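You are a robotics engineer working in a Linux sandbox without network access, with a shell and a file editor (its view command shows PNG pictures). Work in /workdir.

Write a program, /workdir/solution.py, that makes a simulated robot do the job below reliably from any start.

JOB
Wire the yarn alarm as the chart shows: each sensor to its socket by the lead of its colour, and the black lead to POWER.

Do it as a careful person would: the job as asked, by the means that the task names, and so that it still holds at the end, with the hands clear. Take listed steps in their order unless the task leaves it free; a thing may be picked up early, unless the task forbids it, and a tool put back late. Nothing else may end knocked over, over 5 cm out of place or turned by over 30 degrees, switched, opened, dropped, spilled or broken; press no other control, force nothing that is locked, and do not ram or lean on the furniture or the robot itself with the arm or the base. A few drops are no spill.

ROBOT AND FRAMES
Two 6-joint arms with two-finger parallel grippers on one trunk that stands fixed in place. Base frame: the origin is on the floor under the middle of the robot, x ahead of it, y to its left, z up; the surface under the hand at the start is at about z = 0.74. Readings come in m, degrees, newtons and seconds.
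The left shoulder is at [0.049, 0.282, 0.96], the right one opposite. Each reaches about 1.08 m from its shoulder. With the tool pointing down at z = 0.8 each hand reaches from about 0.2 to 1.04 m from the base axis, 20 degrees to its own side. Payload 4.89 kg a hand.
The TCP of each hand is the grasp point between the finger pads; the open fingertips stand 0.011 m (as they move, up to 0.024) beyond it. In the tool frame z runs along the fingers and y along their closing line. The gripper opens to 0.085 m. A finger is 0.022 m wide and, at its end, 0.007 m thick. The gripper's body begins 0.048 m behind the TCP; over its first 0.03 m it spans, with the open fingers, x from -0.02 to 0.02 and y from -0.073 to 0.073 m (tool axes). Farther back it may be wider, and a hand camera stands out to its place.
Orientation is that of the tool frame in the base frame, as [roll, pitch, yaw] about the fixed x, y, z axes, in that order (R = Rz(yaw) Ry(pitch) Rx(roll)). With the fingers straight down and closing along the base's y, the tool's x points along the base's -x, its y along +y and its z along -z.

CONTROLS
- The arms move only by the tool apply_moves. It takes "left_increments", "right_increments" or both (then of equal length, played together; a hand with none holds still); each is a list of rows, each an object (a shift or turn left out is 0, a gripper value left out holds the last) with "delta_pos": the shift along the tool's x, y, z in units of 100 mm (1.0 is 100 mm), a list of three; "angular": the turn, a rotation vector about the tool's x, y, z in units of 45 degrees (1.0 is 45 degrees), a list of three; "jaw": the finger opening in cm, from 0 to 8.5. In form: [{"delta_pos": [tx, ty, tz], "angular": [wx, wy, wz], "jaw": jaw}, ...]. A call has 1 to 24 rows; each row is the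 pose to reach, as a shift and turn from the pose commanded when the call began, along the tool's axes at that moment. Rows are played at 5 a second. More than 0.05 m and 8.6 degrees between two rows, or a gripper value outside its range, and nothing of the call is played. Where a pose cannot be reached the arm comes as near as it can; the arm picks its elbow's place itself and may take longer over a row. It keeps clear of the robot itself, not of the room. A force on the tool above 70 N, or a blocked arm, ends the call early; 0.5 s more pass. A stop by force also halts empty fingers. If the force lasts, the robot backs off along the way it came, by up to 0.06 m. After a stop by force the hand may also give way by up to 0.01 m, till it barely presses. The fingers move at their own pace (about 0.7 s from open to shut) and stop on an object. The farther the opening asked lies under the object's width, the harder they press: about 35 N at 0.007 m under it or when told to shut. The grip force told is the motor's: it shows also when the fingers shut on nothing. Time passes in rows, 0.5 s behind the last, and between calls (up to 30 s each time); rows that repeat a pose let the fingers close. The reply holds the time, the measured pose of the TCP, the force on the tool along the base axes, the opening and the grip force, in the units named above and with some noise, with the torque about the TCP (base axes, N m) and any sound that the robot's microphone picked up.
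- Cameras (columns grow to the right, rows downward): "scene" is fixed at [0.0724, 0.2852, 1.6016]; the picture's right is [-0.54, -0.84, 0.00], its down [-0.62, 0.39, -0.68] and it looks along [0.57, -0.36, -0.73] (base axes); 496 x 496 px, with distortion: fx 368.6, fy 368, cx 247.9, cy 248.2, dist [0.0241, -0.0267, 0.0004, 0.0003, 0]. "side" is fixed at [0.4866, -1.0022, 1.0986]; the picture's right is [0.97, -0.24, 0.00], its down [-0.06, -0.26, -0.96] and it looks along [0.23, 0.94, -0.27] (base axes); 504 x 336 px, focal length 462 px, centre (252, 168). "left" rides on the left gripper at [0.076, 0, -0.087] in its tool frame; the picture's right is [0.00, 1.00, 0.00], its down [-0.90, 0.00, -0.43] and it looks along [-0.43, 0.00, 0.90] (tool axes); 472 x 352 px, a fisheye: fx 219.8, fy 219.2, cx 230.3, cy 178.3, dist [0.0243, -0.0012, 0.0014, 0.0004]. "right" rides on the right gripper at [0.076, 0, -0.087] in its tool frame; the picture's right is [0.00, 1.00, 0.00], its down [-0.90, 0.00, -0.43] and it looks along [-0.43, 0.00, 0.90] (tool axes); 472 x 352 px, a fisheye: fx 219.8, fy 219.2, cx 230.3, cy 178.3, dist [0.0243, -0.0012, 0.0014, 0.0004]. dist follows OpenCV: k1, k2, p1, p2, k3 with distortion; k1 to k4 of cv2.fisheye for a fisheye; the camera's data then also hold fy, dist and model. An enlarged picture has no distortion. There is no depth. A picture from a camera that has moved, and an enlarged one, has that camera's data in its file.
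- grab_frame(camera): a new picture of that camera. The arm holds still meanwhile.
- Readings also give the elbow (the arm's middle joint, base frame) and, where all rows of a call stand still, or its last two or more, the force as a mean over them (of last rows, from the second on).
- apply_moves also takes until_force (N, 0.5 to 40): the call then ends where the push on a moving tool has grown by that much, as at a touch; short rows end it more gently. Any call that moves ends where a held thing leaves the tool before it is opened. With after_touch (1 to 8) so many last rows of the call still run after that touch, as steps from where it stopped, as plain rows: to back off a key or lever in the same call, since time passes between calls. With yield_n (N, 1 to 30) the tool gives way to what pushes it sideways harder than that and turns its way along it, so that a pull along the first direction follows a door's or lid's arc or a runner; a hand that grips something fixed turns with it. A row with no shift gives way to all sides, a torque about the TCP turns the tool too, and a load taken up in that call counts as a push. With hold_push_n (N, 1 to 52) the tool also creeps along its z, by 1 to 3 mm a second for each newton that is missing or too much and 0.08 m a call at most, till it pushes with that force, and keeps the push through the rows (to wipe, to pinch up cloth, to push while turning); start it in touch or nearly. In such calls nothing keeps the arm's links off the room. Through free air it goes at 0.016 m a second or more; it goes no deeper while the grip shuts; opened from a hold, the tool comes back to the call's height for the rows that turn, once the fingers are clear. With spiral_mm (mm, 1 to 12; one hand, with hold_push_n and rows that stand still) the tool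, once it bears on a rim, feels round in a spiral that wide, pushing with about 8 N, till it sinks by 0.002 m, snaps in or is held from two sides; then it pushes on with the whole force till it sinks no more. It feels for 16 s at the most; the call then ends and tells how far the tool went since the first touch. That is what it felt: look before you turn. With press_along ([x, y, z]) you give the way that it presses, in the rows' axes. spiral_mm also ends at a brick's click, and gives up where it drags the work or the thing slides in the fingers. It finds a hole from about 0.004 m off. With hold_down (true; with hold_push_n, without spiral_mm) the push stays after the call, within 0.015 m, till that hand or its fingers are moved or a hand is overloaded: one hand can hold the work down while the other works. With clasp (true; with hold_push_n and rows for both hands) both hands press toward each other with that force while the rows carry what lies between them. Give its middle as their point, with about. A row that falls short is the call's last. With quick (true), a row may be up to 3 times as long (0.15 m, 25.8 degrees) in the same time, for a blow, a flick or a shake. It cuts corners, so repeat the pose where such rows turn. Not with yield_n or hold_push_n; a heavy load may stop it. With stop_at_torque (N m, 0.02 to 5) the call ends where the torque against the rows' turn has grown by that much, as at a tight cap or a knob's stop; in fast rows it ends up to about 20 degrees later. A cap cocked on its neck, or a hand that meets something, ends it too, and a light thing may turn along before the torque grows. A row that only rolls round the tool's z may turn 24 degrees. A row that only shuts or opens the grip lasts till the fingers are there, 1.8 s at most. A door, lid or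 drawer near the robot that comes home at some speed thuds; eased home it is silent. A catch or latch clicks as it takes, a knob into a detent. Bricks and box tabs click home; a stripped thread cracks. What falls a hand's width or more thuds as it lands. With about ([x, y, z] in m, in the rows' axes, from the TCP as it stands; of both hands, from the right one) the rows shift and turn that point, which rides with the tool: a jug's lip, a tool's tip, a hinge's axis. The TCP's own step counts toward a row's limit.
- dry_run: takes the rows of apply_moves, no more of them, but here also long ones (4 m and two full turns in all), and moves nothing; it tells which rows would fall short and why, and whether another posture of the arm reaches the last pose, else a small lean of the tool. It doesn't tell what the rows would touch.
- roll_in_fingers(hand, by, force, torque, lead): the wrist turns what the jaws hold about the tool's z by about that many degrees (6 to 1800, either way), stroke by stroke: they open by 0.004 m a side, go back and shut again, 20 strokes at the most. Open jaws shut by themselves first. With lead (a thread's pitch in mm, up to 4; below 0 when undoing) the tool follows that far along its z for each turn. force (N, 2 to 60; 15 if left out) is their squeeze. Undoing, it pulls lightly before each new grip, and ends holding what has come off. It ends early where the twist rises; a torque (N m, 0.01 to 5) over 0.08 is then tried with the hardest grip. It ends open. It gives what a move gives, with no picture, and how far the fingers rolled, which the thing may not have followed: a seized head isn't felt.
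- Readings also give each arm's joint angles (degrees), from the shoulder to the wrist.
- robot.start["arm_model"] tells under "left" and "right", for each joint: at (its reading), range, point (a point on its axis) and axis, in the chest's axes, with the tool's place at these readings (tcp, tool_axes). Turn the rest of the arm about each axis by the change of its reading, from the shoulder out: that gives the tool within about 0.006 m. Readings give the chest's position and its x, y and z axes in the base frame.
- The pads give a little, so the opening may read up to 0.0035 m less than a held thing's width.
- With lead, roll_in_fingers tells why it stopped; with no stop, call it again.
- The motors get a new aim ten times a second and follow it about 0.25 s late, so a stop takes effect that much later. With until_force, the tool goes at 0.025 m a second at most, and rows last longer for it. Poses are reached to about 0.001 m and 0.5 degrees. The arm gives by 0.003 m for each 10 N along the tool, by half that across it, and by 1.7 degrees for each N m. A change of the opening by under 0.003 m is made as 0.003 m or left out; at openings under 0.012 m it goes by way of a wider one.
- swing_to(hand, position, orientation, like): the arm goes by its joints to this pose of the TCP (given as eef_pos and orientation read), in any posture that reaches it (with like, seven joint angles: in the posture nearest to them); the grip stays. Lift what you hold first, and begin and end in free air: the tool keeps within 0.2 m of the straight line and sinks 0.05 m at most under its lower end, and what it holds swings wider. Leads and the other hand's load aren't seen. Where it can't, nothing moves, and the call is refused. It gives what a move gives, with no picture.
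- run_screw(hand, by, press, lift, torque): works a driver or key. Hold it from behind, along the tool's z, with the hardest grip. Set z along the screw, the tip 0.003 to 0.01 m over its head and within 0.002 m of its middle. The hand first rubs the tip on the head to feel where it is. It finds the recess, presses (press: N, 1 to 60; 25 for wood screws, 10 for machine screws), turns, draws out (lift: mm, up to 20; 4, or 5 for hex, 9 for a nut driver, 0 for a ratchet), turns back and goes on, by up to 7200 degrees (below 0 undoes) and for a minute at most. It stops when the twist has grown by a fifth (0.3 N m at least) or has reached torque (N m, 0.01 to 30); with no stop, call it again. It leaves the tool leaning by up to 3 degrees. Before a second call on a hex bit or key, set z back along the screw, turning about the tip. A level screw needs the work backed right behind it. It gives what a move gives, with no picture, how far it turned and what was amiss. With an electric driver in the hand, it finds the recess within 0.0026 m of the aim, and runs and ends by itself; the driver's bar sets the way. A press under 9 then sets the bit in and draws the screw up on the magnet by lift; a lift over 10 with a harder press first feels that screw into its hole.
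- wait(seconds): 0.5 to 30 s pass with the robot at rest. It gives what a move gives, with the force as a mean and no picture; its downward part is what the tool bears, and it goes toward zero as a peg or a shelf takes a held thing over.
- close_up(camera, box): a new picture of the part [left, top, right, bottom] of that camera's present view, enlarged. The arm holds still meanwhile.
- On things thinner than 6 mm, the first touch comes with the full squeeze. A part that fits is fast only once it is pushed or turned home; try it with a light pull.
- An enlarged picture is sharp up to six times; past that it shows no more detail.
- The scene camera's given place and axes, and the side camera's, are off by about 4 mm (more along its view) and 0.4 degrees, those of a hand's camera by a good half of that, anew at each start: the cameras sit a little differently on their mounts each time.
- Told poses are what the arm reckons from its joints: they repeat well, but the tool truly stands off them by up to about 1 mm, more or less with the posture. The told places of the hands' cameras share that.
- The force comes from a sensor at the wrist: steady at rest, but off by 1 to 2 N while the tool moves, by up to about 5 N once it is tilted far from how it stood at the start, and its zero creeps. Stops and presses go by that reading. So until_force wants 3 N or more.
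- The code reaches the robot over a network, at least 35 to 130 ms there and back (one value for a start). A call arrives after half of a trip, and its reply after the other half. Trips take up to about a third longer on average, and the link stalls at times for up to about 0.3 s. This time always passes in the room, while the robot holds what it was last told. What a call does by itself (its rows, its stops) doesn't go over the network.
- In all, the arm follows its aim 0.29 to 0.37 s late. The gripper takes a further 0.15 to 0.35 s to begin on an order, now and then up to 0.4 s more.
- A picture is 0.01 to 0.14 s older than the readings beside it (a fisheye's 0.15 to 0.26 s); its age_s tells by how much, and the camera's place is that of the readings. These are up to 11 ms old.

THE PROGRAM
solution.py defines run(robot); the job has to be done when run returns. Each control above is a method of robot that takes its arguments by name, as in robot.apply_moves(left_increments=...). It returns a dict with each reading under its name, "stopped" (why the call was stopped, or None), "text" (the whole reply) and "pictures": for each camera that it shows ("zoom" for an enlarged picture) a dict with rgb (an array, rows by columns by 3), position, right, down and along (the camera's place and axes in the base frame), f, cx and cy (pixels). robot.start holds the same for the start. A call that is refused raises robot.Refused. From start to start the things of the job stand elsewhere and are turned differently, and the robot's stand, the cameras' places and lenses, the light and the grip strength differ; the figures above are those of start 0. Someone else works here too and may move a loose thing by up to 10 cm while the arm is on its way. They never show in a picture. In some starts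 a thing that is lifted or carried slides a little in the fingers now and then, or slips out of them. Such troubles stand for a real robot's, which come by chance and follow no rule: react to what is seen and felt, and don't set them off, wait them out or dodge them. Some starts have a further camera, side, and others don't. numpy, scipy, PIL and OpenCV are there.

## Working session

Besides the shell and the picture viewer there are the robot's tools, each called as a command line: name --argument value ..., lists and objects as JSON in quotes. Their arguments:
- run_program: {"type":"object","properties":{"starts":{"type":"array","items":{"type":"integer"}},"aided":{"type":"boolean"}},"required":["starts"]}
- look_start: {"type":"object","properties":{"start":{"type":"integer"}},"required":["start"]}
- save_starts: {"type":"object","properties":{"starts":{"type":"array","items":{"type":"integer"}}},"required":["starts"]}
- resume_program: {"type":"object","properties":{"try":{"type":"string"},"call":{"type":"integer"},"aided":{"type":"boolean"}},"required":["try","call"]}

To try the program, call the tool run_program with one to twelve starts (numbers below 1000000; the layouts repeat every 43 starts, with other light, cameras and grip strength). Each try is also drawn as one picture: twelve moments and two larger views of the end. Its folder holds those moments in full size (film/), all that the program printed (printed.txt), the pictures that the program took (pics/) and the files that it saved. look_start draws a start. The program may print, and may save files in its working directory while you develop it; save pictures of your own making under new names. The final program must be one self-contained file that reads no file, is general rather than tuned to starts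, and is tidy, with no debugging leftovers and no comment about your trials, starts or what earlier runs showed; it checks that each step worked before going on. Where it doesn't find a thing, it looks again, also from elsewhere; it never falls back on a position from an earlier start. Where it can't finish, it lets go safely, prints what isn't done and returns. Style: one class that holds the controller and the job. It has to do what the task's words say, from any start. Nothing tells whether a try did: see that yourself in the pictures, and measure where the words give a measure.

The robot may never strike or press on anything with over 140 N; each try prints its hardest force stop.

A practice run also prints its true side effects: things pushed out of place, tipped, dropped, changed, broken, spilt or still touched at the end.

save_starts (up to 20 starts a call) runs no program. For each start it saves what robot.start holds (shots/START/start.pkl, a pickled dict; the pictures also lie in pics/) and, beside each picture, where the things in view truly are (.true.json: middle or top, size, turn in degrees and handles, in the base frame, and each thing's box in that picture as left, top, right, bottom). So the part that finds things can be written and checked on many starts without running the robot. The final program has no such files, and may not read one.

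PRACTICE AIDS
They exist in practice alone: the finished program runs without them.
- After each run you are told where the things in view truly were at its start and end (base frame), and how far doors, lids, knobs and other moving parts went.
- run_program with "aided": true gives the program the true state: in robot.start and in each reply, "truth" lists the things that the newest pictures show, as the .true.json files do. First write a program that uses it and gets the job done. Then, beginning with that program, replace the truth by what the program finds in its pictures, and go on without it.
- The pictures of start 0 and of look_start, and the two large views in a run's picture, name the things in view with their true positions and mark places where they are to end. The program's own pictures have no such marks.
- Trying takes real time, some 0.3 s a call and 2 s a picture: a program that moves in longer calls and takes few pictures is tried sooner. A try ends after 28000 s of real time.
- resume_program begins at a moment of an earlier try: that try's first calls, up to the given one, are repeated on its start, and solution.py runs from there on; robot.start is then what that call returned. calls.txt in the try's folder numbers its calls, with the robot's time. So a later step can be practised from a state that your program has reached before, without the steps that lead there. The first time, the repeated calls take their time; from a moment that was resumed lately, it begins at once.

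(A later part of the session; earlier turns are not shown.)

```bash
cd /workdir && ls && wc -l src/*.py && cat build.sh && cat src/a_head.py src/b_geo.py
```

```text
__pycache__
build.sh
cal.pkl
cb.py
clean.py
dev.py
ev.sh
geo.py
good_022.py
good_024.py
kin.py
mont.py
ov.py
pics
pn.py
runs
shots
solution.py
src
src_020
src_022
src_023
src_024
start0
sub.py
t1.py
t2.py
t3.py
t4.py
t5.py
t6.py
t7.py
t_all.py
t_bundle.py
t_far.py
t_fing.py
t_hands.py
t_peck.py
t_reach.py
t_tilt.py
tilt.pkl
tl.py
v
   48 src/a_head.py
   76 src/b_geo.py
  269 src/c_vis.py
  309 src/d_ctl.py
  554 src/e_job.py
    9 src/x1.py
   28 src/x2.py
   89 src/z_dev.py
 1382 total
#!/bin/bash
cd /workdir; cat src/a_head.py src/b_geo.py src/c_vis.py src/d_ctl.py src/e_job.py > clean.py
if [ "$1" = clean ]; then cp clean.py solution.py; else cat clean.py src/z_dev.py $1 > solution.py; fi
python3 -m py_compile solution.py && wc -l solution.py
"""Wire the yarn alarm as its chart shows.

The hand cameras find the sensors, the sockets and the chart, and the chart is read by matching its
numerals with those on the alarm box. Each lead is picked up by one plug; the other hand takes the
plug that then hangs below, and both plugs are pushed home, one after the other.
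"""
from itertools import product

import cv2
import numpy as np
from scipy.linalg import block_diag
from scipy.optimize import least_squares, linear_sum_assignment, minimize
from scipy.spatial.transform import Rotation

UP = np.array([0.0, 0.0, 1.0])
HANDS = ("left", "right")
SIDE = {"left": 1.0, "right": -1.0}
OTHER = {"left": "right", "right": "left"}

# Colours of the leads: hue and its tolerance (degrees), least saturation of a lead and of small print.
COLOURS = {"red": (-5, 16, 0.40, 0.15), "yellow": (51, 14, 0.45, 0.30), "green": (145, 28, 0.28, 0.12),
           "blue": (227, 18, 0.32, 0.14), "orange": (23, 11, 0.46, 0.32)}
LEADS = (*COLOURS, "black")  # in the order in which they are wired: power comes last
TABLE_TINT = (1.08, 1.0, 0.875)

# Sizes of the parts (m). A plug's place is the front of its barrel; its axis points along the pin.
BARREL_LENGTH, BARREL_RADIUS = 0.026, 0.0064
OUTLINE_STEPS = np.array([2, 3.5, 7, 10, 13, 16, 19, 23.5]) / 1000  # where its sides are measured
PIN_LENGTH, POWER_PIN_LENGTH = 0.014, 0.0095
SOCKET_PITCH, SENSOR_PITCH, ROW_GAP = 0.044, 0.068, 0.112
BOX_HEIGHT, SENSOR_HEIGHT, LABEL_TO_HOLE = 0.040, 0.050, 0.019
CHART_LEAN, CHART_ROWS, CHART_LINE = 30.0, 0.23 - 0.038 * np.arange(6), 0.17
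CHART_NUMERALS, CHART_WIDTH, CHART_HEIGHT = 0.135, 0.43, 0.31

# The gripper (tool axes) and how it works.
PAD_HALF_WIDTH, PAD_END = 0.011, 0.024
SIGHT = np.array([-0.1, 0.0, 1.0])  # where a hand camera sees past its own fingers
PLUG_LEAN = 35.0  # angle between the fingers and a held plug, so that the camera sees the pin
HANGING_LEAN = 38.0  # the same for a hanging plug, whose cable has to clear the back of the gripper
TABLE_HEIGHT, SAFE_HEIGHT = 0.74, 0.28  # the safe height over the table clears the finished leads
HANG_LENGTH, HANG_HEIGHT = 0.355, 0.15  # a hanging plug: how far under the held one, and over the table
TETHERED_HEIGHT = 0.24  # so high a plug may be carried while the other one is in its hole
CAPTURE, RIM = 0.001, 0.0017  # from so far off a pin slips into its hole, and from so far it dips at the rim
HOME = 0.0024  # a plug is home if its barrel is seen no higher than this over the hole
SETBACKS = 8  # after so many, a lead is left till the others are done

# Grasps of a lying plug: the fingers' lean (degrees), toward its pin (1) or its cable (-1), and a cost.
GRASPS = ((90 - PLUG_LEAN, 1, 0.0), (49, 1, 0.5), (25, 1, 3.0), (0, 1, 3.2), (0, -1, 3.4), (25, -1, 3.4), (45, -1, 3.6))

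# ---------------------------------------------------------------------------------------- geometry

def unit(v):
    v = np.asarray(v, float)
    return v / np.linalg.norm(v, axis=-1, keepdims=True)


def heading(azimuth):
    """The level direction at this angle (degrees) from the base's x."""
    a = np.radians(azimuth)
    return np.stack([np.cos(a), np.sin(a), np.zeros_like(a)], -1)


def azimuth_of(v):
    return float(np.degrees(np.arctan2(v[1], v[0])))


def leaning(azimuth, lean):
    """Tool axes: fingers down and leaning toward the azimuth, the camera on the side they come from."""
    ahead, t = heading(azimuth), np.radians(lean)
    z, x = ahead * np.sin(t) - UP * np.cos(t), -ahead * np.cos(t) - UP * np.sin(t)
    return np.stack([x, np.cross(z, x), z], 1)


def turn_between(a, b):
    """The shortest rotation that takes direction a to direction b."""
    return Rotation.align_vectors([b], [a])[0].as_matrix()


def off_segment(point, first, second):
    """The distance of a point from the straight piece between two others, seen from above."""
    offset, along = (point - first)[:2], (second - first)[:2]
    return np.linalg.norm(offset - along * np.clip(offset @ along / (along @ along), 0, 1))


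def grid(origin, first, second, along_first, along_second):
    """Points of a plane; rows run along the first direction, columns along the second."""
    return origin + along_first[:, None, None] * first + along_second[None, :, None] * second


def span(half, step):
    n = int(round(half / step))
    return np.arange(-n, n + 1) * step


def project(pic, points):
    """Pixels of base-frame points in a hand camera's picture, fisheye or enlarged."""
    d = np.asarray(points, float) - pic["position"]
    x, y, z = d @ pic["right"], d @ pic["down"], d @ pic["along"]
    if pic.get("model") == "fisheye":
        r = np.hypot(x, y) + 1e-12
        t = np.arctan2(r, z)
        scale = t * np.polyval([*pic["dist"][::-1], 1.0], t * t) / r
    else:
        scale = 1 / np.maximum(z, 1e-6)
    return np.stack([pic["f"] * x * scale + pic["cx"], pic.get("fy", pic["f"]) * y * scale + pic["cy"]], -1)


def in_view(pic, points):
    uv = project(pic, points)
    return np.all((uv >= 0) & (uv <= np.array(pic["rgb"].shape[1::-1]) - 1), -1)


def sample(pic, image, points):
    """Values of an image at a two-dimensional array of base-frame points; 0 outside the picture."""
    uv = np.clip(project(pic, points), -9, 9999).astype(np.float32)
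    return cv2.remap(image, uv[..., 0], uv[..., 1], cv2.INTER_LINEAR)


def remounted(pic, error):
    """The picture with its camera shifted and turned by an error of its mount (camera axes)."""
    axes = np.stack([pic["right"], pic["down"], pic["along"]], 1)
    right, down, along = (axes @ Rotation.from_rotvec(error[3:]).as_matrix()).T
    return {**pic, "position": pic["position"] + axes @ error[:3], "right": right, "down": down, "along": along}
```

```bash
cd /workdir && cat src/d_ctl.py
```

```text
# ------------------------------------------------------------------------------------- the program

class YarnAlarmWirer:
    """Controller and job. A step that fails raises RuntimeError, and the job goes on from what it then finds."""

    def __init__(self, robot):
        self.robot, self.now = robot, robot.start
        self.arms = {hand: self.measure_arm(hand) for hand in HANDS}
        self.cameras = {hand: self.camera_in_tool(hand) for hand in HANDS}
        self.mounts, self.gains = {}, {}  # hand -> the error of its camera's mount, and its white balance
        self.table = TABLE_HEIGHT
        self.origin, self.yaw, self.chart = None, 0.0, None
        self.holes = {}  # (colour, "sensor" or "socket") -> mouth of the hole
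        self.seated = set()  # keys of the holes that hold their plug
        self.proud = set()  # keys of the holes whose plug has come part of the way out
        self.blocked = set()  # keys of the holes into which the last push did not go home
        self.sweeps = {}  # key -> the directions in which cables have been swept off that hole
        self.sounds = set()  # "snap" or "pop", if a plug was lately heard to go in or to come out
        self.held = {}  # hand -> front and axis of its plug, in the tool's axes
        self.spoilt = set()  # hands whose grip has proved unfit for plugging in
        self.failed_grasps = []  # place and manner of the grasps that have failed on the present lead
        self.overviews = {}  # hand -> its last picture of its side of the table

    # ------------------------------------------------------------------------------------ arms

    def pose(self, hand):
        turn = Rotation.from_euler("xyz", self.now[f"{hand}_orientation"], degrees=True)
        return np.array(self.now[f"{hand}_eef_pos"]), turn.as_matrix()

    def force(self, hand):
        return np.array(self.now.get(f"{hand}_mean force", self.now[f"{hand}_wrist_force"]))

    def measure_arm(self, hand):
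        model, chest = self.now["arm_model"][hand], np.array(self.now["chest position"])
        points, axes = np.array(model["point"]) + chest, np.array(model["axis"])
        length = sum(np.linalg.norm(np.cross(points[b] - points[a], axes[1])) for a, b in ((1, 3), (3, 4)))
        return {"base": points[0], "length": length, "offset": (points[5] - points[0]) @ axes[1],
                "link": abs((points[6] - points[5]) @ axes[5]),
                "tool": abs((model["tcp"] + chest - points[5]) @ axes[6])}

    def wrist(self, hand, position, fingers):
        """The three wrist joints, from the tool back, and the direction of the link between the first two."""
        arm = self.arms[hand]
        last = position - arm["tool"] * fingers
        out = last - arm["base"]
        across = heading(azimuth_of(out) + 90 - np.degrees(np.arcsin(arm["offset"] / np.hypot(*out[:2]))))
        link = unit(np.cross(fingers, across))
        middle = last - arm["link"] * link
        return np.array([last, middle, middle - arm["offset"] * across]), link

    def spin(self, hand, position, axes):
        """The last joint's angle (rad) at a pose."""
        link = self.wrist(hand, position, axes[:, 2])[1]
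        return np.arctan2(np.cross(axes[:, 0], link) @ axes[:, 2], -link @ axes[:, 0])

    def reaches(self, hand, position, axes):
        arm, first = self.arms[hand], self.wrist(hand, position, axes[:, 2])[0][2]
        stretch = np.linalg.norm(first - arm["base"]) / arm["length"]
        return 0.3 < stretch < 0.975 and abs(self.spin(hand, position, axes)) < np.radians(165)

    def between(self, hand, start, goal, share):
        """A pose on the way from one to another, such that the last joint keeps off its stops."""
        position = start[0] + (goal[0] - start[0]) * share
        fingers = unit(start[1][:, 2] * (1 - share) + goal[1][:, 2] * share)
        spin = self.spin(hand, *start) * (1 - share) + self.spin(hand, *goal) * share
        link = self.wrist(hand, position, fingers)[1]
        x = -link * np.cos(spin) - np.cross(fingers, link) * np.sin(spin)
        return position, np.stack([x, np.cross(fingers, x), fingers], 1)

    def play(self, rows, **options):
        """Play rows for one hand or both, and make sure that held plugs are still held."""
        self.now = self.robot.apply_moves(**{f"{hand}_increments": r for hand, r in rows.items()}, **options)
        self.sounds.update(sound for sound in ("snap", "pop") if sound in str(self.now.get("heard")))
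        lost = [hand for hand in self.held if self.now[f"{hand}_opening"] < 0.009]
        for hand in lost:
            del self.held[hand]
        if lost:
            raise RuntimeError(f"the plug has left the {lost[0]} hand")

    def move(self, goals, pace=0.045, jaw=None, rest=0, **options):
        """Take the hands smoothly to their poses; false if a force ended the move on the way."""
        starts = {hand: self.pose(hand) for hand in goals}
        count = 1.0
        for hand, goal in goals.items():
            way = [self.between(hand, starts[hand], goal, share)[1] for share in np.linspace(0, 1, 11)]
            turn = 10 * max(Rotation.from_matrix(a.T @ b).magnitude() for a, b in zip(way, way[1:]))
            count = max(count, np.linalg.norm(goal[0] - starts[hand][0]) / pace, np.degrees(turn) / 7.5)
        calls = int(np.ceil(count / 15))
        count = int(np.ceil(1.25 * count / calls))
        eased = np.cumsum(np.minimum(np.minimum(np.arange(count), np.arange(count)[::-1]) + 0.5, count / 5))
        for call in range(calls):
            rows = {hand: [] for hand in goals}
            for hand, goal in goals.items():
                here, axes = self.pose(hand)
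                for share in (call + eased / eased[-1]) / calls:
                    position, turned = self.between(hand, starts[hand], goal, share)
                    row = {"delta_pos": (axes.T @ (position - here) * 10).tolist(),
                           "angular": (Rotation.from_matrix(axes.T @ turned).as_rotvec(degrees=True) / 45).tolist()}
                    rows[hand].append(row if jaw is None or hand in self.held else {**row, "jaw": jaw})
                rows[hand] += rows[hand][-1:] * (rest if call == calls - 1 else 0)
            self.play(rows, **options)
            if self.now["stopped"]:
                return False
        return True

    def go(self, goals, within=0.01, **options):
        """Move through free air and make sure that the hands arrive."""
        for _ in range(3):
            if not self.move(goals, **options):
                self.settle()
                raise RuntimeError("a hand was stopped on its way")
            miss = max(np.linalg.norm(self.pose(hand)[0] - goal[0]) for hand, goal in goals.items())
            if miss < within:
                return
        if miss > max(within, 0.003):
            raise RuntimeError("a hand does not reach its place")

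    def shift(self, hand, by, **options):
        position, axes = self.pose(hand)
        return self.move({hand: (position + by, axes)}, **options)

    def settle(self, seconds=0.6):
        self.play({hand: [{}] * min(int(seconds * 5), 24) for hand in HANDS})

    def open(self, hand, jaw):
        self.held.pop(hand, None)
        self.play({hand: [{"jaw": jaw}] * 4})

    def shut(self, hand, front, axis):
        """Shut the fingers on the plug at this place and make sure that they hold just that."""
        self.play({hand: [{"jaw": 0.0}] * 5})
        if not 0.0105 < self.now[f"{hand}_opening"] < 0.0145:
            self.open(hand, 3.0)
            raise RuntimeError("the fingers did not shut on a plug")
        position, axes = self.pose(hand)
        self.held[hand] = (axes.T @ (front - position) * [1, 0, 1], unit(axes.T @ axis * [1, 0, 1]))
        self.spoilt.discard(hand)

    # ------------------------------------------------------------------------------- clearance

    def place(self, ahead, left, height=0.0):
        """A point given from the middle of the socket row, at a height over the table."""
        return self.origin + heading(self.yaw) * ahead + heading(self.yaw + 90) * left + UP * height

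    def distance(self, points, but=None):
        """How far points are from the box, the sensors, the adaptor, the seated plugs and the chart."""
        axes = np.stack([heading(self.yaw), heading(self.yaw + 90), UP], 1)
        blocks = [((-0.004, 0, 0), (0.038, 0.139, BOX_HEIGHT)), ((0, 0, 0), (0.012, 0.16, 0.005)),
                  ((0.115, 0, 0), (0.032, 0.158, SENSOR_HEIGHT)), ((0.107, 0, 0), (0.02, 0.19, 0.006)),
                  ((0.267, -0.3, 0), (0.04, 0.024, 0.032))]
        blocks += [((self.holes[key] - self.origin) @ axes, (0.007, 0.007, 0.04)) for key in self.seated - {but}]
        local = (points - self.origin) @ axes
        gaps = [np.abs(local - middle) - half for middle, half in blocks]
        if self.chart:
            right, up = chart_axes(self.chart[1])
            local = (points - self.chart[0]) @ np.stack([right, up, np.cross(up, right)], 1)
            gaps.append(np.abs(local - [0, CHART_HEIGHT / 2, 0.03]) - [CHART_WIDTH / 2, CHART_HEIGHT / 2, 0.04])
        return np.min([np.linalg.norm(np.maximum(gap, 0), axis=-1) for gap in gaps], 0)

    def clearance(self, hand, position, axes, jaw, but=None):
        """The least gap between the hand at a pose and the things on the table."""
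        half = jaw / 200
        balls = [(0, 0, -0.1, 0.042), (0, 0, -0.14, 0.042), (0, 0, -0.19, 0.048)]
        for side in (-1, 1):
            balls += [(x, side * 0.01, z, r) for x, z, r in
                      ((0.078, -0.102, 0.022), (-0.053, -0.096, 0.016), (-0.053, -0.112, 0.016))]
            balls += [(x, side * (half + y), z, r) for x in (-0.007, 0.007)
                      for y, z, r in ((0.004, 0.02, 0.004), (0.007, 0.0, 0.007))]
            balls += [(0, side * (half + 0.018), -0.03, 0.018), (0, side * (half + 0.022), -0.065, 0.02)]
        balls = np.array(balls)
        middles = np.vstack([position + balls[:, :3] @ axes.T, self.wrist(hand, position, axes[:, 2])[0]])
        return (self.distance(middles, but) - np.append(balls[:, 3], [0.07] * 3)).min()

    def travel(self, goals, height=SAFE_HEIGHT, **options):
        """Move by way of a safe height over the table."""
        def raised(position, axes):
            return np.append(position[:2], max(position[2], self.table + height)), axes

        for way in ({hand: raised(*self.pose(hand)) for hand in goals}, {h: raised(*g) for h, g in goals.items()}):
            ends = [(way[hand][0], self.pose(hand)[0], goals[hand][0]) for hand in goals]
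            if all(max(np.linalg.norm(e[0] - e[k]) for e in ends) > 0.01 for k in (1, 2)):
                self.go(way, within=0.04, pace=options.get("pace", 0.045))
        self.go(goals, **options)

    # --------------------------------------------------------------------------------- cameras

    def camera_in_tool(self, hand):
        pic, (position, axes) = self.now["pictures"][hand], self.pose(hand)
        return {**pic, "position": axes.T @ (pic["position"] - position),
                **{key: axes.T @ pic[key] for key in ("right", "down", "along")}}

    def look(self, hand, points=None):
        """A corrected picture from a hand's camera, enlarged round the points if some are given."""
        if points is None:
            pic = self.robot.grab_frame(camera=hand)["pictures"][hand]
        else:
            (position, axes), camera = self.pose(hand), self.cameras[hand]
            pixels, size = project(camera, (np.array(points) - position) @ axes), camera["rgb"].shape[1::-1]
            half = np.clip(np.ptp(pixels, axis=0).max() / 2 + 8, 40, min(size) / 2 - 2)
            middle = np.clip((pixels.min(0) + pixels.max(0)) / 2, half + 1, np.array(size) - half - 1)
            box = [int(v) for v in (*(middle - half), *(middle + half))]
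            pic = self.robot.close_up(camera=hand, box=box)["pictures"]["zoom"]
        pic = {**pic, **{key: np.array(pic[key], float) for key in ("position", "right", "down", "along")}}
        if hand not in self.gains:
            self.gains[hand] = white_balance(pic, self.table)
        return remounted({**pic, "rgb": pic["rgb"] * self.gains[hand]}, self.mounts[hand])

    def look_at_plug(self, hand, front, axis):
        return self.look(hand, [front + axis * 0.02, front - axis * 0.045])

    def past_fingers(self, hand, points):
        """Which points the hand's open fingers leave in sight."""
        position, axes = self.pose(hand)
        x, _, z = np.moveaxis((points - position) @ axes - self.cameras[hand]["position"], -1, 0)
        return x > -0.6 * z

    def viewpoint(self, hand, target, distance, lean=0.0, azimuth=0.0):
        """A pose from which the camera sees the target, leaning from the arm's side as far as the reach needs."""
        outward = azimuth_of(target - self.arms[hand]["base"])
        for extra in range(0, 41, 5):
            axes = Rotation.from_rotvec(heading(outward - 90) * np.radians(extra)).as_matrix() @ leaning(azimuth, lean)
            position = target - axes @ (unit(SIGHT) * distance + self.cameras[hand]["position"])
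            if self.reaches(hand, position, axes):
                break
        return position, axes

    def home(self, hand):
        """The pose from which a hand overlooks its own side of the table."""
        return self.viewpoint(hand, self.place(0.07, SIDE[hand] * 0.32), 0.35)

    # ---------------------------------------------------------------------------------- survey

    def survey(self):
        """Find the holes, true up the cameras on them, and read from the chart which lead goes where."""
        self.mounts = {hand: np.zeros(6) for hand in HANDS}
        self.go({hand: (np.array([0.5, SIDE[hand] * 0.45, self.table + 0.3]), leaning(0, 0)) for hand in HANDS}, jaw=8.5)
        sensor_colours = self.find_rig()
        holes, numerals = self.measure_holes()
        sockets = self.read_chart(numerals)
        self.holes = {(colour, "sensor"): hole for colour, hole in zip(sensor_colours, holes[6:])}
        self.holes.update({(colour, "socket"): holes[number] for colour, number in sockets.items()})

    def find_rig(self):
        """Find the sensors and the chart roughly; gives the sensors' colours from the left."""
        for x, y, height in ((0.6, -0.02, 0.29), (0.52, -0.15, 0.36), (0.66, 0.1, 0.34)):
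            self.go({"right": (np.array([x, y, self.table + height]), leaning(0, 40))}, within=0.03, rest=3)
            labels = find_labels(self.look("right"), self.table + SENSOR_HEIGHT)
            if labels:
                middle, self.yaw, colours = labels
                self.origin = middle + heading(self.yaw) * (LABEL_TO_HOLE - ROW_GAP) - UP * SENSOR_HEIGHT
                pic = self.look("right", [self.place(0.3, side * 0.28, 0.15) for side in (-1, 1)])
                self.chart = find_chart(pic, self.place(0.27, 0), self.yaw, 0.2, 36)
                if self.chart:
                    return colours
        raise RuntimeError("the sensors or the chart were not found")

    def measure_holes(self):
        """Look at the holes from several sides with both hands; gives the holes and the box's numerals."""
        rows, sightings, nearest = None, [], None
        for hand in ("right", "left"):
            for distance, lean, azimuth in ((0.33, 0, 0), (0.22, 0, 0), (0.25, 0, 45), (0.25, 0, -45), (0.22, 25, -20)):
                view = self.viewpoint(hand, self.place(0.05, 0, 0.045), distance, lean, azimuth * SIDE[hand])
                self.go({hand: view}, within=0.03, rest=4)
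                if hand not in self.gains:
                    self.look(hand)
                pic = self.look(hand, [self.place(x, y, 0.045) for x in (-0.04, 0.125) for y in (-0.15, 0.15)])
                if rows is None or None in rows:
                    rows = [find_hole_row(pic, self.place(0, 0, BOX_HEIGHT), self.yaw, SOCKET_PITCH, 6),
                            find_hole_row(pic, self.place(ROW_GAP, 0, SENSOR_HEIGHT), self.yaw, SENSOR_PITCH, 5)]
                    if None in rows:
                        continue
                guesses = np.vstack([row_of(*rows[0], SOCKET_PITCH, 6), row_of(*rows[1], SENSOR_PITCH, 5)])
                found = {k: find_hole(pic, guess, 0.009) for k, guess in enumerate(guesses)}
                found = {k: hole for k, hole in found.items() if hole is not None}
                if len(found) >= 4:
                    sightings.append((hand, pic, list(found), project(pic, list(found.values()))))
            self.go({hand: self.home(hand)})
        if any(sum(s[0] == hand for s in sightings) < 2 for hand in HANDS):
            raise RuntimeError("the holes were not found")
        holes, self.mounts = calibrate(sightings, rows)
        self.origin = holes[:6].mean(0) - UP * BOX_HEIGHT
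        self.table, self.yaw = self.origin[2], azimuth_of(holes[0] - holes[5]) - 90
        ahead, right = heading(self.yaw), heading(self.yaw - 90)
        numerals = [[glyph(remounted(pic, self.mounts[hand]), hole - ahead * 0.025, right, ahead, 0.018)
                     for hand, pic, _, _ in sightings] for hole in holes[:6]]
        return holes, [[shape for shape in shapes if shape is not None] for shapes in numerals]

    def read_chart(self, numerals):
        """Each colour's socket, counted from the left. The socket without a numeral is POWER."""
        for hand, distance, lean in (("right", 0.36, 45), ("left", 0.36, 45), ("right", 0.44, 35), ("left", 0.3, 50)):
            foot, yaw, _ = self.chart
            right, up = chart_axes(yaw)
            view = self.viewpoint(hand, foot + right * 0.05 + up * 0.135, distance, lean, yaw)
            self.go({hand: view}, within=0.05, rest=3)
            pic = self.look(hand, [foot + right * u + up * w for u in (-0.09, 0.17) for w in (0.02, 0.25)])
            self.go({hand: self.home(hand)})
            self.chart = find_chart(pic, foot, yaw, 0.06, 9) or self.chart
            foot, yaw, colours = self.chart
            right, up = chart_axes(yaw)
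            printed = {colour: glyph(pic, foot + up * height + right * CHART_NUMERALS, right, up, 0.018)
                       for colour, height in zip(colours, CHART_ROWS) if colour != "black"}
            match = np.array([[max([0.0] + [a @ b for b in shapes if a is not None]) for shapes in numerals]
                              for a in printed.values()])
            lines, sockets = linear_sum_assignment(-match)
            if match[lines, sockets].min() > 0.88:
                return {**dict(zip(printed, sockets)), "black": (set(range(6)) - set(sockets)).pop()}
        raise RuntimeError("the chart could not be read")
```

```bash
cd /workdir && sed -n 1,300p src/e_job.py
```

```text
    # ------------------------------------------------------------------------------ picking up

    def lookouts(self):
        """Poses from which to search, with the levels to search there: first the table, then the box and the sensors."""
        yield {hand: self.home(hand) for hand in HANDS}, [0.0]
        for ahead, aside in ((0.2, 0.36), (-0.03, 0.3), (0.08, 0.5)):
            yield {hand: self.viewpoint(hand, self.place(ahead, SIDE[hand] * aside), 0.38) for hand in HANDS}, [0.0]
        for hand in HANDS:
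            view = self.viewpoint(hand, self.place(0.07, SIDE[hand] * 0.06), 0.35)
            yield {OTHER[hand]: self.home(OTHER[hand]), hand: view}, [0.0, BOX_HEIGHT, SENSOR_HEIGHT]

    def lying_plugs(self, hand, colour, level):
        """The loose plugs of a colour that a hand sees on a level: front, axis and whether each is hemmed in."""
        pic = self.overviews[hand] = self.look(hand)
        middle = np.append(pic["position"][:2], self.table + level + BARREL_RADIUS) + heading(0) * 0.06
        plane = grid(middle, heading(0), heading(90), span(0.26, 0.0015), span(0.26, 0.0015))
        gaps, plugs = self.distance(plane), []
        allowed = self.past_fingers(hand, plane) & (gaps > 0.002) & ((gaps < 0.01) | (level == 0))
        for _, front, axis in find_plugs(pic, colour, plane, allowed):
            near = self.look_at_plug(hand, front, axis)
            front, axis, shown = fit_plug([near], colour, front, axis, [0.005, 0.005, 0.001], [0.03, 0.03, 0.2])
            if shown > 0.75:
                beside = grid(front, -axis, np.cross(UP, axis), np.arange(0.013, 0.026, 0.001), span(0.021, 0.001))
                others = [likeness(near, c) for c in LEADS if c != "black" or colour != "black"]
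                cables = cv2.erode(sample(near, np.max(others, 0), beside), np.ones((2, 2)))
                plugs.append((front, axis, level > 0 or np.delete(cables, range(12, 32), 1).sum() > 6))
            if len(plugs) == (1 if colour == "black" else 2):
                break
        return plugs

    def grasp(self, front, axis, lean, way, crowded):
        """The pose that takes a lying plug with one corner of the pads just over the table or over a cable.

        The fingers lean toward the pin if way is 1, and toward the cable if it is -1.
        """
        axes = leaning(azimuth_of(-way * axis), -lean)
        corner = front - axis * (BARREL_LENGTH / 2 + way * (0.005 if lean else PAD_HALF_WIDTH))
        return corner - UP * (0.0025 if crowded else 0.0053) - axes @ [-PAD_HALF_WIDTH, 0, PAD_END], axes

    def room(self, hand, position, axes):
        """The least gap round a hand that comes down to a pose on the table; below 0 if it can't get there."""
        if not all(self.reaches(hand, position + UP * up, axes) for up in (0, 0.1)):
            return -1.0
        return min(self.clearance(hand, position + UP * up, axes, jaw)
                   for up, jaw in ((0, 2.4), (0.02, 2.4), (0.05, 4), (0.1, 7), (0.16, 7)))

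    def choose_grasp(self, plugs):
        """The best hand, plug and grasp. Only a flat grasp is fit for plugging in; others need a second grip."""
        choices = []
        for (front, axis, crowded), hand, (lean, way, cost) in product(plugs, HANDS, GRASPS):
            position, axes = self.grasp(front, axis, lean, way, crowded)
            gap = self.room(hand, position, axes)
            aside = SIDE[hand] * (self.wrist(hand, position, axes[:, 2])[0][0] - self.origin)[1]
            cost += 2 * crowded + 1.5 * (gap < 0.006) + 20 * max(-aside, 0) - min(gap, 0.03) * 20
            failed = [manner for place, manner in self.failed_grasps if np.linalg.norm(front - place) < 0.015]
            cost += 2 * failed.count((lean, way)) + 6 * failed.count("shunned")
            if gap > 0.002 and aside > -0.1 and len(failed) < 3:
                choices.append((cost, len(choices), hand, front, axis, (lean, way, crowded)))
        return min(choices)[2:] if choices else None

    def pick_up(self, colour):
        """Find a loose plug of this colour and lift it a little."""
        for views, levels in self.lookouts():
            self.travel(views, within=0.03, jaw=8.5, rest=3)
            choice = self.choose_grasp([plug for hand, level in product(views, levels)
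                                        for plug in self.lying_plugs(hand, colour, level)])
            if choice:
                break
        else:
            raise RuntimeError(f"no {colour} plug was found within reach")
        hand, front, axis, manner = choice
        self.failed_grasps.append((front, manner[:2]))
        self.travel({OTHER[hand]: self.home(OTHER[hand])}, within=0.03)
        position, axes = self.grasp(front, axis, *manner)
        aside = max((axes[:, 1] * 0.035, axes[:, 1] * -0.035),
                    key=lambda v: self.clearance(hand, position + UP * 0.08 + v, axes, 7))
        self.travel({hand: (position + UP * 0.08 + aside, axes)}, height=0.2, jaw=7.0, rest=4)
        pics = [self.look_at_plug(hand, front, axis)]
        self.go({hand: (position + UP * 0.05, axes)}, jaw=4.0, rest=4)
        pics.append(self.look_at_plug(hand, front, axis))
        front, axis, shown = fit_plug(pics, colour, front, axis, [0.004, 0.004, 0.001], [0.03, 0.03, 0.1])
        if shown < 0.6:
            raise RuntimeError(f"the {colour} plug is no longer where it was seen")
        position, axes = self.grasp(front, axis, *manner)
        self.go({hand: (position + UP * 0.02, axes)}, jaw=2.4, rest=4)
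        if not self.move({hand: (position, axes)}, pace=0.003, until_force=4):
            self.shift(hand, UP * 0.002)
        self.shut(hand, front, axis)
        self.shift(hand, UP * 0.04, pace=0.01, rest=3)
        self.check_grip(hand, colour)
        self.failed_grasps.pop()

    def check_grip(self, hand, colour):
        """Measure how the plug now sits in the fingers; a plug that is not made out spoils the grip."""
        (position, axes), (front, axis) = self.pose(hand), self.held[hand]
        front, axis = position + axes @ front, axes @ axis
        frame = np.stack([np.cross(axes[:, 1], axis), axes[:, 1], axis], 1)
        pic, fits = self.look_at_plug(hand, front, axis), []
        for slide in (0, -0.004, 0.004, -0.008, 0.008):
            fits.append(fit_plug([pic], colour, front + axis * slide, axis, [0.0004, 0.001, 0.002],
                                 [0.008, 0.015, 0.008], reach=0.003, frame=frame))
            if fits[0][2] > 0.8:
                break
        front, axis, shown = max(fits, key=lambda fit: fit[2] + 0.1 * (fit is fits[0]))
        if shown > (0.25 if colour == "black" else 0.55):
            self.held[hand] = (axes.T @ (front - position), axes.T @ axis)
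        else:
            self.spoilt.add(hand)

    def grips_well(self, hand):
        """Whether the grip will do for pushing the plug home."""
        front, axis = self.held[hand]
        x, _, z = (front - np.outer(np.arange(0, BARREL_LENGTH, 0.0005), axis)).T
        bite = 0.0005 * np.sum((np.abs(x) < PAD_HALF_WIDTH) & (z < PAD_END))
        free = (front - [PAD_HALF_WIDTH, 0, PAD_END]) @ axis
        lean = np.degrees(np.arctan2(axis[0], axis[2]))
        return hand not in self.spoilt and bite > 0.007 and free > 0.001 and 20 < lean < 55

    def confirm_grip(self, hand, colour):
        """Make sure that a plug is still held fit for pushing it home."""
        self.check_grip(hand, colour)
        if not self.grips_well(hand):
            raise RuntimeError(f"the {colour} plug has shifted in the fingers")

    def put_down(self, hand, colour, shun):
        """Lay the held plug on a free spot, fit for a flat grasp; a shunned plug gives way to its lead's other one."""
        (held_front, held_axis), pic, choices = self.held[hand], self.overviews[hand], []
        busy = np.max([likeness(pic, c) for c in LEADS if c != colour], 0)
        way = np.sign(held_axis[0])
        lean = min(way * np.degrees(np.arcsin(held_axis[2])), 90 - PLUG_LEAN)
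        for ahead, aside, turn in product((0.04, 0.08, 0.12), (0.2, 0.23, 0.26, 0.29), (-90, -60, -30)):
            front, axis = self.place(ahead, SIDE[hand] * aside, BARREL_RADIUS), heading(self.yaw + SIDE[hand] * turn)
            axes = leaning(azimuth_of(-way * axis), -lean)
            pose = (front + UP * 0.003 - axes @ held_front, axes)
            gap = min(self.room(hand, *pose), self.room(hand, *self.grasp(front, axis, *GRASPS[0][:2], False)))
            spot = grid(front - axis * 0.02, axis, np.cross(UP, axis), span(0.04, 0.002), span(0.024, 0.002))
            cost = 20 * sample(pic, busy, spot).mean() + 10 * (gap < 0.004) + abs(turn + 90) / 300 + aside
            choices.append((cost, len(choices), pose))
        position, axes = min(choices)[2]
        self.travel({hand: (position + UP * 0.03, axes)}, height=0.1, pace=0.02)
        self.move({hand: (position, axes)}, pace=0.004, until_force=4)
        self.open(hand, 2.4)
        self.shift(hand, UP * 0.05, pace=0.015)
        if shun:
            self.failed_grasps.append((position + axes @ held_front, "shunned"))

    # --------------------------------------------------------------------------- the other end

    def upright_grasp(self, front, azimuth, lean=HANGING_LEAN, axis=-UP):
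        """The pose that takes a plug which points more or less down, fit for pushing it home."""
        away = np.degrees(np.arctan2(axis @ heading(azimuth), -axis[2]))
        axes = turn_between(-UP, axis) @ leaning(azimuth, min(lean - 0.65 * min(away, 0), 58 - away))
        return front - axis * 0.009 - axes @ [0.005, 0, PAD_END], axes

    def hanging_poses(self, holder):
        """Where the free plug is to hang, over the table and in reach, and the holder's pose for that."""
        side, (front, axis) = SIDE[holder], self.held[holder]
        axes = leaning(side * 90, PLUG_LEAN - 90)
        rise = UP * HANG_LENGTH + axes @ axis * [0.075, 0.075, 0] - axes @ front
        for aside, ahead in product(np.arange(0.26, 0, -0.02), (0.06, 0.03)):
            place = self.place(ahead, side * aside, HANG_HEIGHT)
            beyond = self.upright_grasp(place + heading(side * 45) * 0.04, side * 45)
            if self.reaches(OTHER[holder], *beyond) and self.reaches(holder, place + rise, axes):
                break
        return place, (place + rise, axes)

    def hang(self, holder, calm):
        """Raise one plug till the other hangs free; to calm that one, touch it down on the table once more."""
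        place, top = self.hanging_poses(holder)
        if self.pose(holder)[0][2] < self.table + 0.12:
            self.shift(holder, UP * 0.1, pace=0.02)
        above = np.append(self.pose(holder)[0][:2], top[0][2])
        above = next((p for p in np.linspace(above, top[0], 8) if self.reaches(holder, p, top[1])), top[0])
        self.go({holder: (above, top[1])}, pace=0.025)
        self.go({holder: top}, pace=0.015)
        if calm:
            self.shift(holder, -UP * (HANG_HEIGHT + 0.01), pace=0.02, rest=6)
            self.shift(holder, UP * 0.06, pace=0.004)
            self.go({holder: top}, pace=0.015)
        return place

    def take_other_end(self, holder, colour, calm):
        """Let the lead hang from the holder and take its free plug with the other hand."""
        hand, azimuth, front = OTHER[holder], SIDE[holder] * 45, self.hang(holder, calm)
        position, axes = self.upright_grasp(front, azimuth)
        ahead, left, pics, rays = heading(azimuth), heading(azimuth + 90), [], []
        for aside in (-0.03, 0.03):
            view = (position - ahead * 0.11 + left * aside + UP * 0.04, axes)
            self.travel({hand: view}, height=SAFE_HEIGHT * (not pics), jaw=8.5, rest=5)
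            plane = grid(front, -UP, left, span(0.13, 0.001), span(0.1, 0.001))
            pics.append(self.look(hand, [front + UP * 0.11, front - UP * 0.09]))
            found = find_plugs(pics[-1], colour, plane, angles=range(-40, 41, 10))
            if not found:
                raise RuntimeError(f"the other {colour} plug does not hang free")
            rays.append(unit(found[0][1] - pics[-1]["position"]))
        across = [np.eye(3) - np.outer(ray, ray) for ray in rays]
        front = np.linalg.solve(sum(across), sum(m @ pic["position"] for m, pic in zip(across, pics)))
        front, axis, shown = fit_plug(pics, colour, front, found[0][2], 0.01, 0.2)
        if shown < 0.6 or axis[2] > -0.8:
            raise RuntimeError(f"the other {colour} plug does not hang straight")
        position, pics = self.upright_grasp(front, azimuth)[0], []
        for aside in (0.02, -0.02):
            self.go({hand: (position + left * aside - ahead * 0.025, axes)}, pace=0.015, jaw=8.5, rest=4)
            pics.append(self.look_at_plug(hand, front, axis))
        front, axis, shown = fit_plug(pics, colour, front, axis, 0.004, 0.1)
        if shown < 0.6:
            raise RuntimeError(f"the hanging {colour} plug does not keep still")
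        position, axes = self.upright_grasp(front, azimuth, axis=axis)
        self.go({hand: (position - ahead * 0.02, axes)}, jaw=4.0)
        self.go({hand: (position, axes)}, pace=0.008, rest=3)
        self.shut(hand, front, axis)
        self.check_grip(hand, colour)

    # ----------------------------------------------------------------------------- plugging in

    def over(self, hand, point, azimuth):
        """The pose that holds the hand's plug upright with the front of its barrel at a point."""
        if hand not in self.held:
            return self.upright_grasp(point, azimuth, PLUG_LEAN)
        (front, axis), axes = self.held[hand], leaning(azimuth, PLUG_LEAN)
        if self.grips_well(hand):
            axes = turn_between(axes @ axis, -UP) @ axes
        return point - axes @ front, axes

    def abreast(self):
        """Bring the two hands, which hold one lead, side by side over the box."""
        low = min(HANDS, key=lambda hand: self.pose(hand)[0][2])
        self.shift(low, UP * max(self.table + SAFE_HEIGHT - 0.02 - self.pose(low)[0][2], 0), pace=0.03)
        aside = np.clip(np.mean([self.pose(hand)[0][1] for hand in HANDS]) - self.origin[1], -0.1, 0.1)
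        self.go({hand: self.over(hand, self.place(0.02, aside + SIDE[hand] * 0.1, SAFE_HEIGHT - 0.02), -SIDE[hand] * 25)
                 for hand in HANDS}, pace=0.03)

    def approach(self, hand, key):
        """The cost of working at a hole with a hand, and the azimuth from which that is best done.

        The hand keeps off the lines over which finished leads may stand as arches.
        """
        hole, choices = self.holes[key], []
        arches = [(self.holes[c, "sensor"], self.holes[c, "socket"]) for c in COLOURS if not self.missing(c)]
        for azimuth in -SIDE[hand] * np.arange(-20, 61, 10):
            if all(self.reaches(hand, *self.over(hand, hole + UP * up, azimuth)) for up in (0, 0.1)):
                gap = self.clearance(hand, *self.over(hand, hole + UP * 0.003, azimuth), 2.0, but=key)
                free = min([0.075] + [off_segment(hole - heading(azimuth) * 0.07, *arch) for arch in arches])
                if gap > 0:
                    choices.append((abs(azimuth + SIDE[hand] * 10) / 100 - 50 * min(gap, 0.012) - 20 * free, azimuth))
        return min(choices, default=(np.inf, 0.0))

    def beside(self, hand, hole, height):
        """Where a hand keeps its end of the lead while the other hand is at a height over a hole."""
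        point = hole + heading(self.yaw + 90) * SIDE[hand] * 0.18 - heading(self.yaw) * 0.06
        point[2] = max(hole[2] + height, self.table + 0.16)
        return self.over(hand, point, -SIDE[hand] * 35)

    def waiting_cost(self, hand, first, second):
        """The cost of letting a hand wait with the second plug. The finished lead will sink toward that hand's side."""
        waiting = self.beside(hand, self.holes[first], 0)[0]
        covered = [key for key, hole in self.holes.items() if key[1] == "sensor" and key not in self.seated
                   and 0.03 < SIDE[hand] * (hole - self.holes[first])[1] < 0.17]
        under = [key for key in self.seated if abs((waiting - self.holes[key])[1]) < 0.05]
        carry = abs((waiting - self.holes[second])[1])
        return self.approach(hand, second)[0] + 3 * carry + 0.3 * len(under) + 0.5 * len(covered)

    def plug_in_next(self, colour, keys):
        """Push one held plug into its hole, the sensor's first, while a second hand keeps the other end clear."""
        key, choices = keys[0], []
        for hand in self.held:
            cost, azimuth = self.approach(hand, key)
            choices.append((cost + (self.waiting_cost(OTHER[hand], *keys) if len(self.held) == 2 else 0), hand, azimuth))
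        cost, hand, azimuth = min(choices)
        if cost == np.inf:
            self.spoilt.update(self.held)
            raise RuntimeError(f"the {key[1]} for the {colour} plug is out of reach")
        hole, other = self.holes[key], OTHER[hand]
        for height in (self.set_out(hand, key, azimuth), 0.03):
            goals = {hand: self.over(hand, hole + UP * height, azimuth)}
            if other in self.held:
                goals[other] = self.beside(other, hole, height)
            self.go(goals, pace=0.025, rest=3)
        self.confirm_grip(hand, colour)
        self.clear_hole(hand, key, azimuth)
        self.feel_into(hand, key, azimuth)
        self.push_home(hand, key, azimuth)

    def set_out(self, hand, key, azimuth):
        """Lift a plug that has a way to go, as far as its cable allows; gives the height to arrive at over its hole."""
        hole, (position, axes) = self.holes[key], self.pose(hand)
        if key[0] == "black":
            self.shift(hand, UP * max(self.table + 0.12 - position[2], 0), pace=0.02)
            return 0.07
        if len(self.held) == 2:
            self.abreast()
        else:
            goal = self.over(hand, hole, azimuth)[0]
            self.go({hand: (np.append((2 * position + goal)[:2] / 3, self.table + TETHERED_HEIGHT), axes)}, pace=0.025)
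        heights = (0.2, 0.15) if len(self.held) == 2 else (0.15,)
        return next((up for up in heights if self.reaches(hand, *self.over(hand, hole + UP * up, azimuth))), 0.1)

    def tip(self, hand, key):
        """Where the tip of the held plug's pin is, seen from the mouth of a hole."""
```

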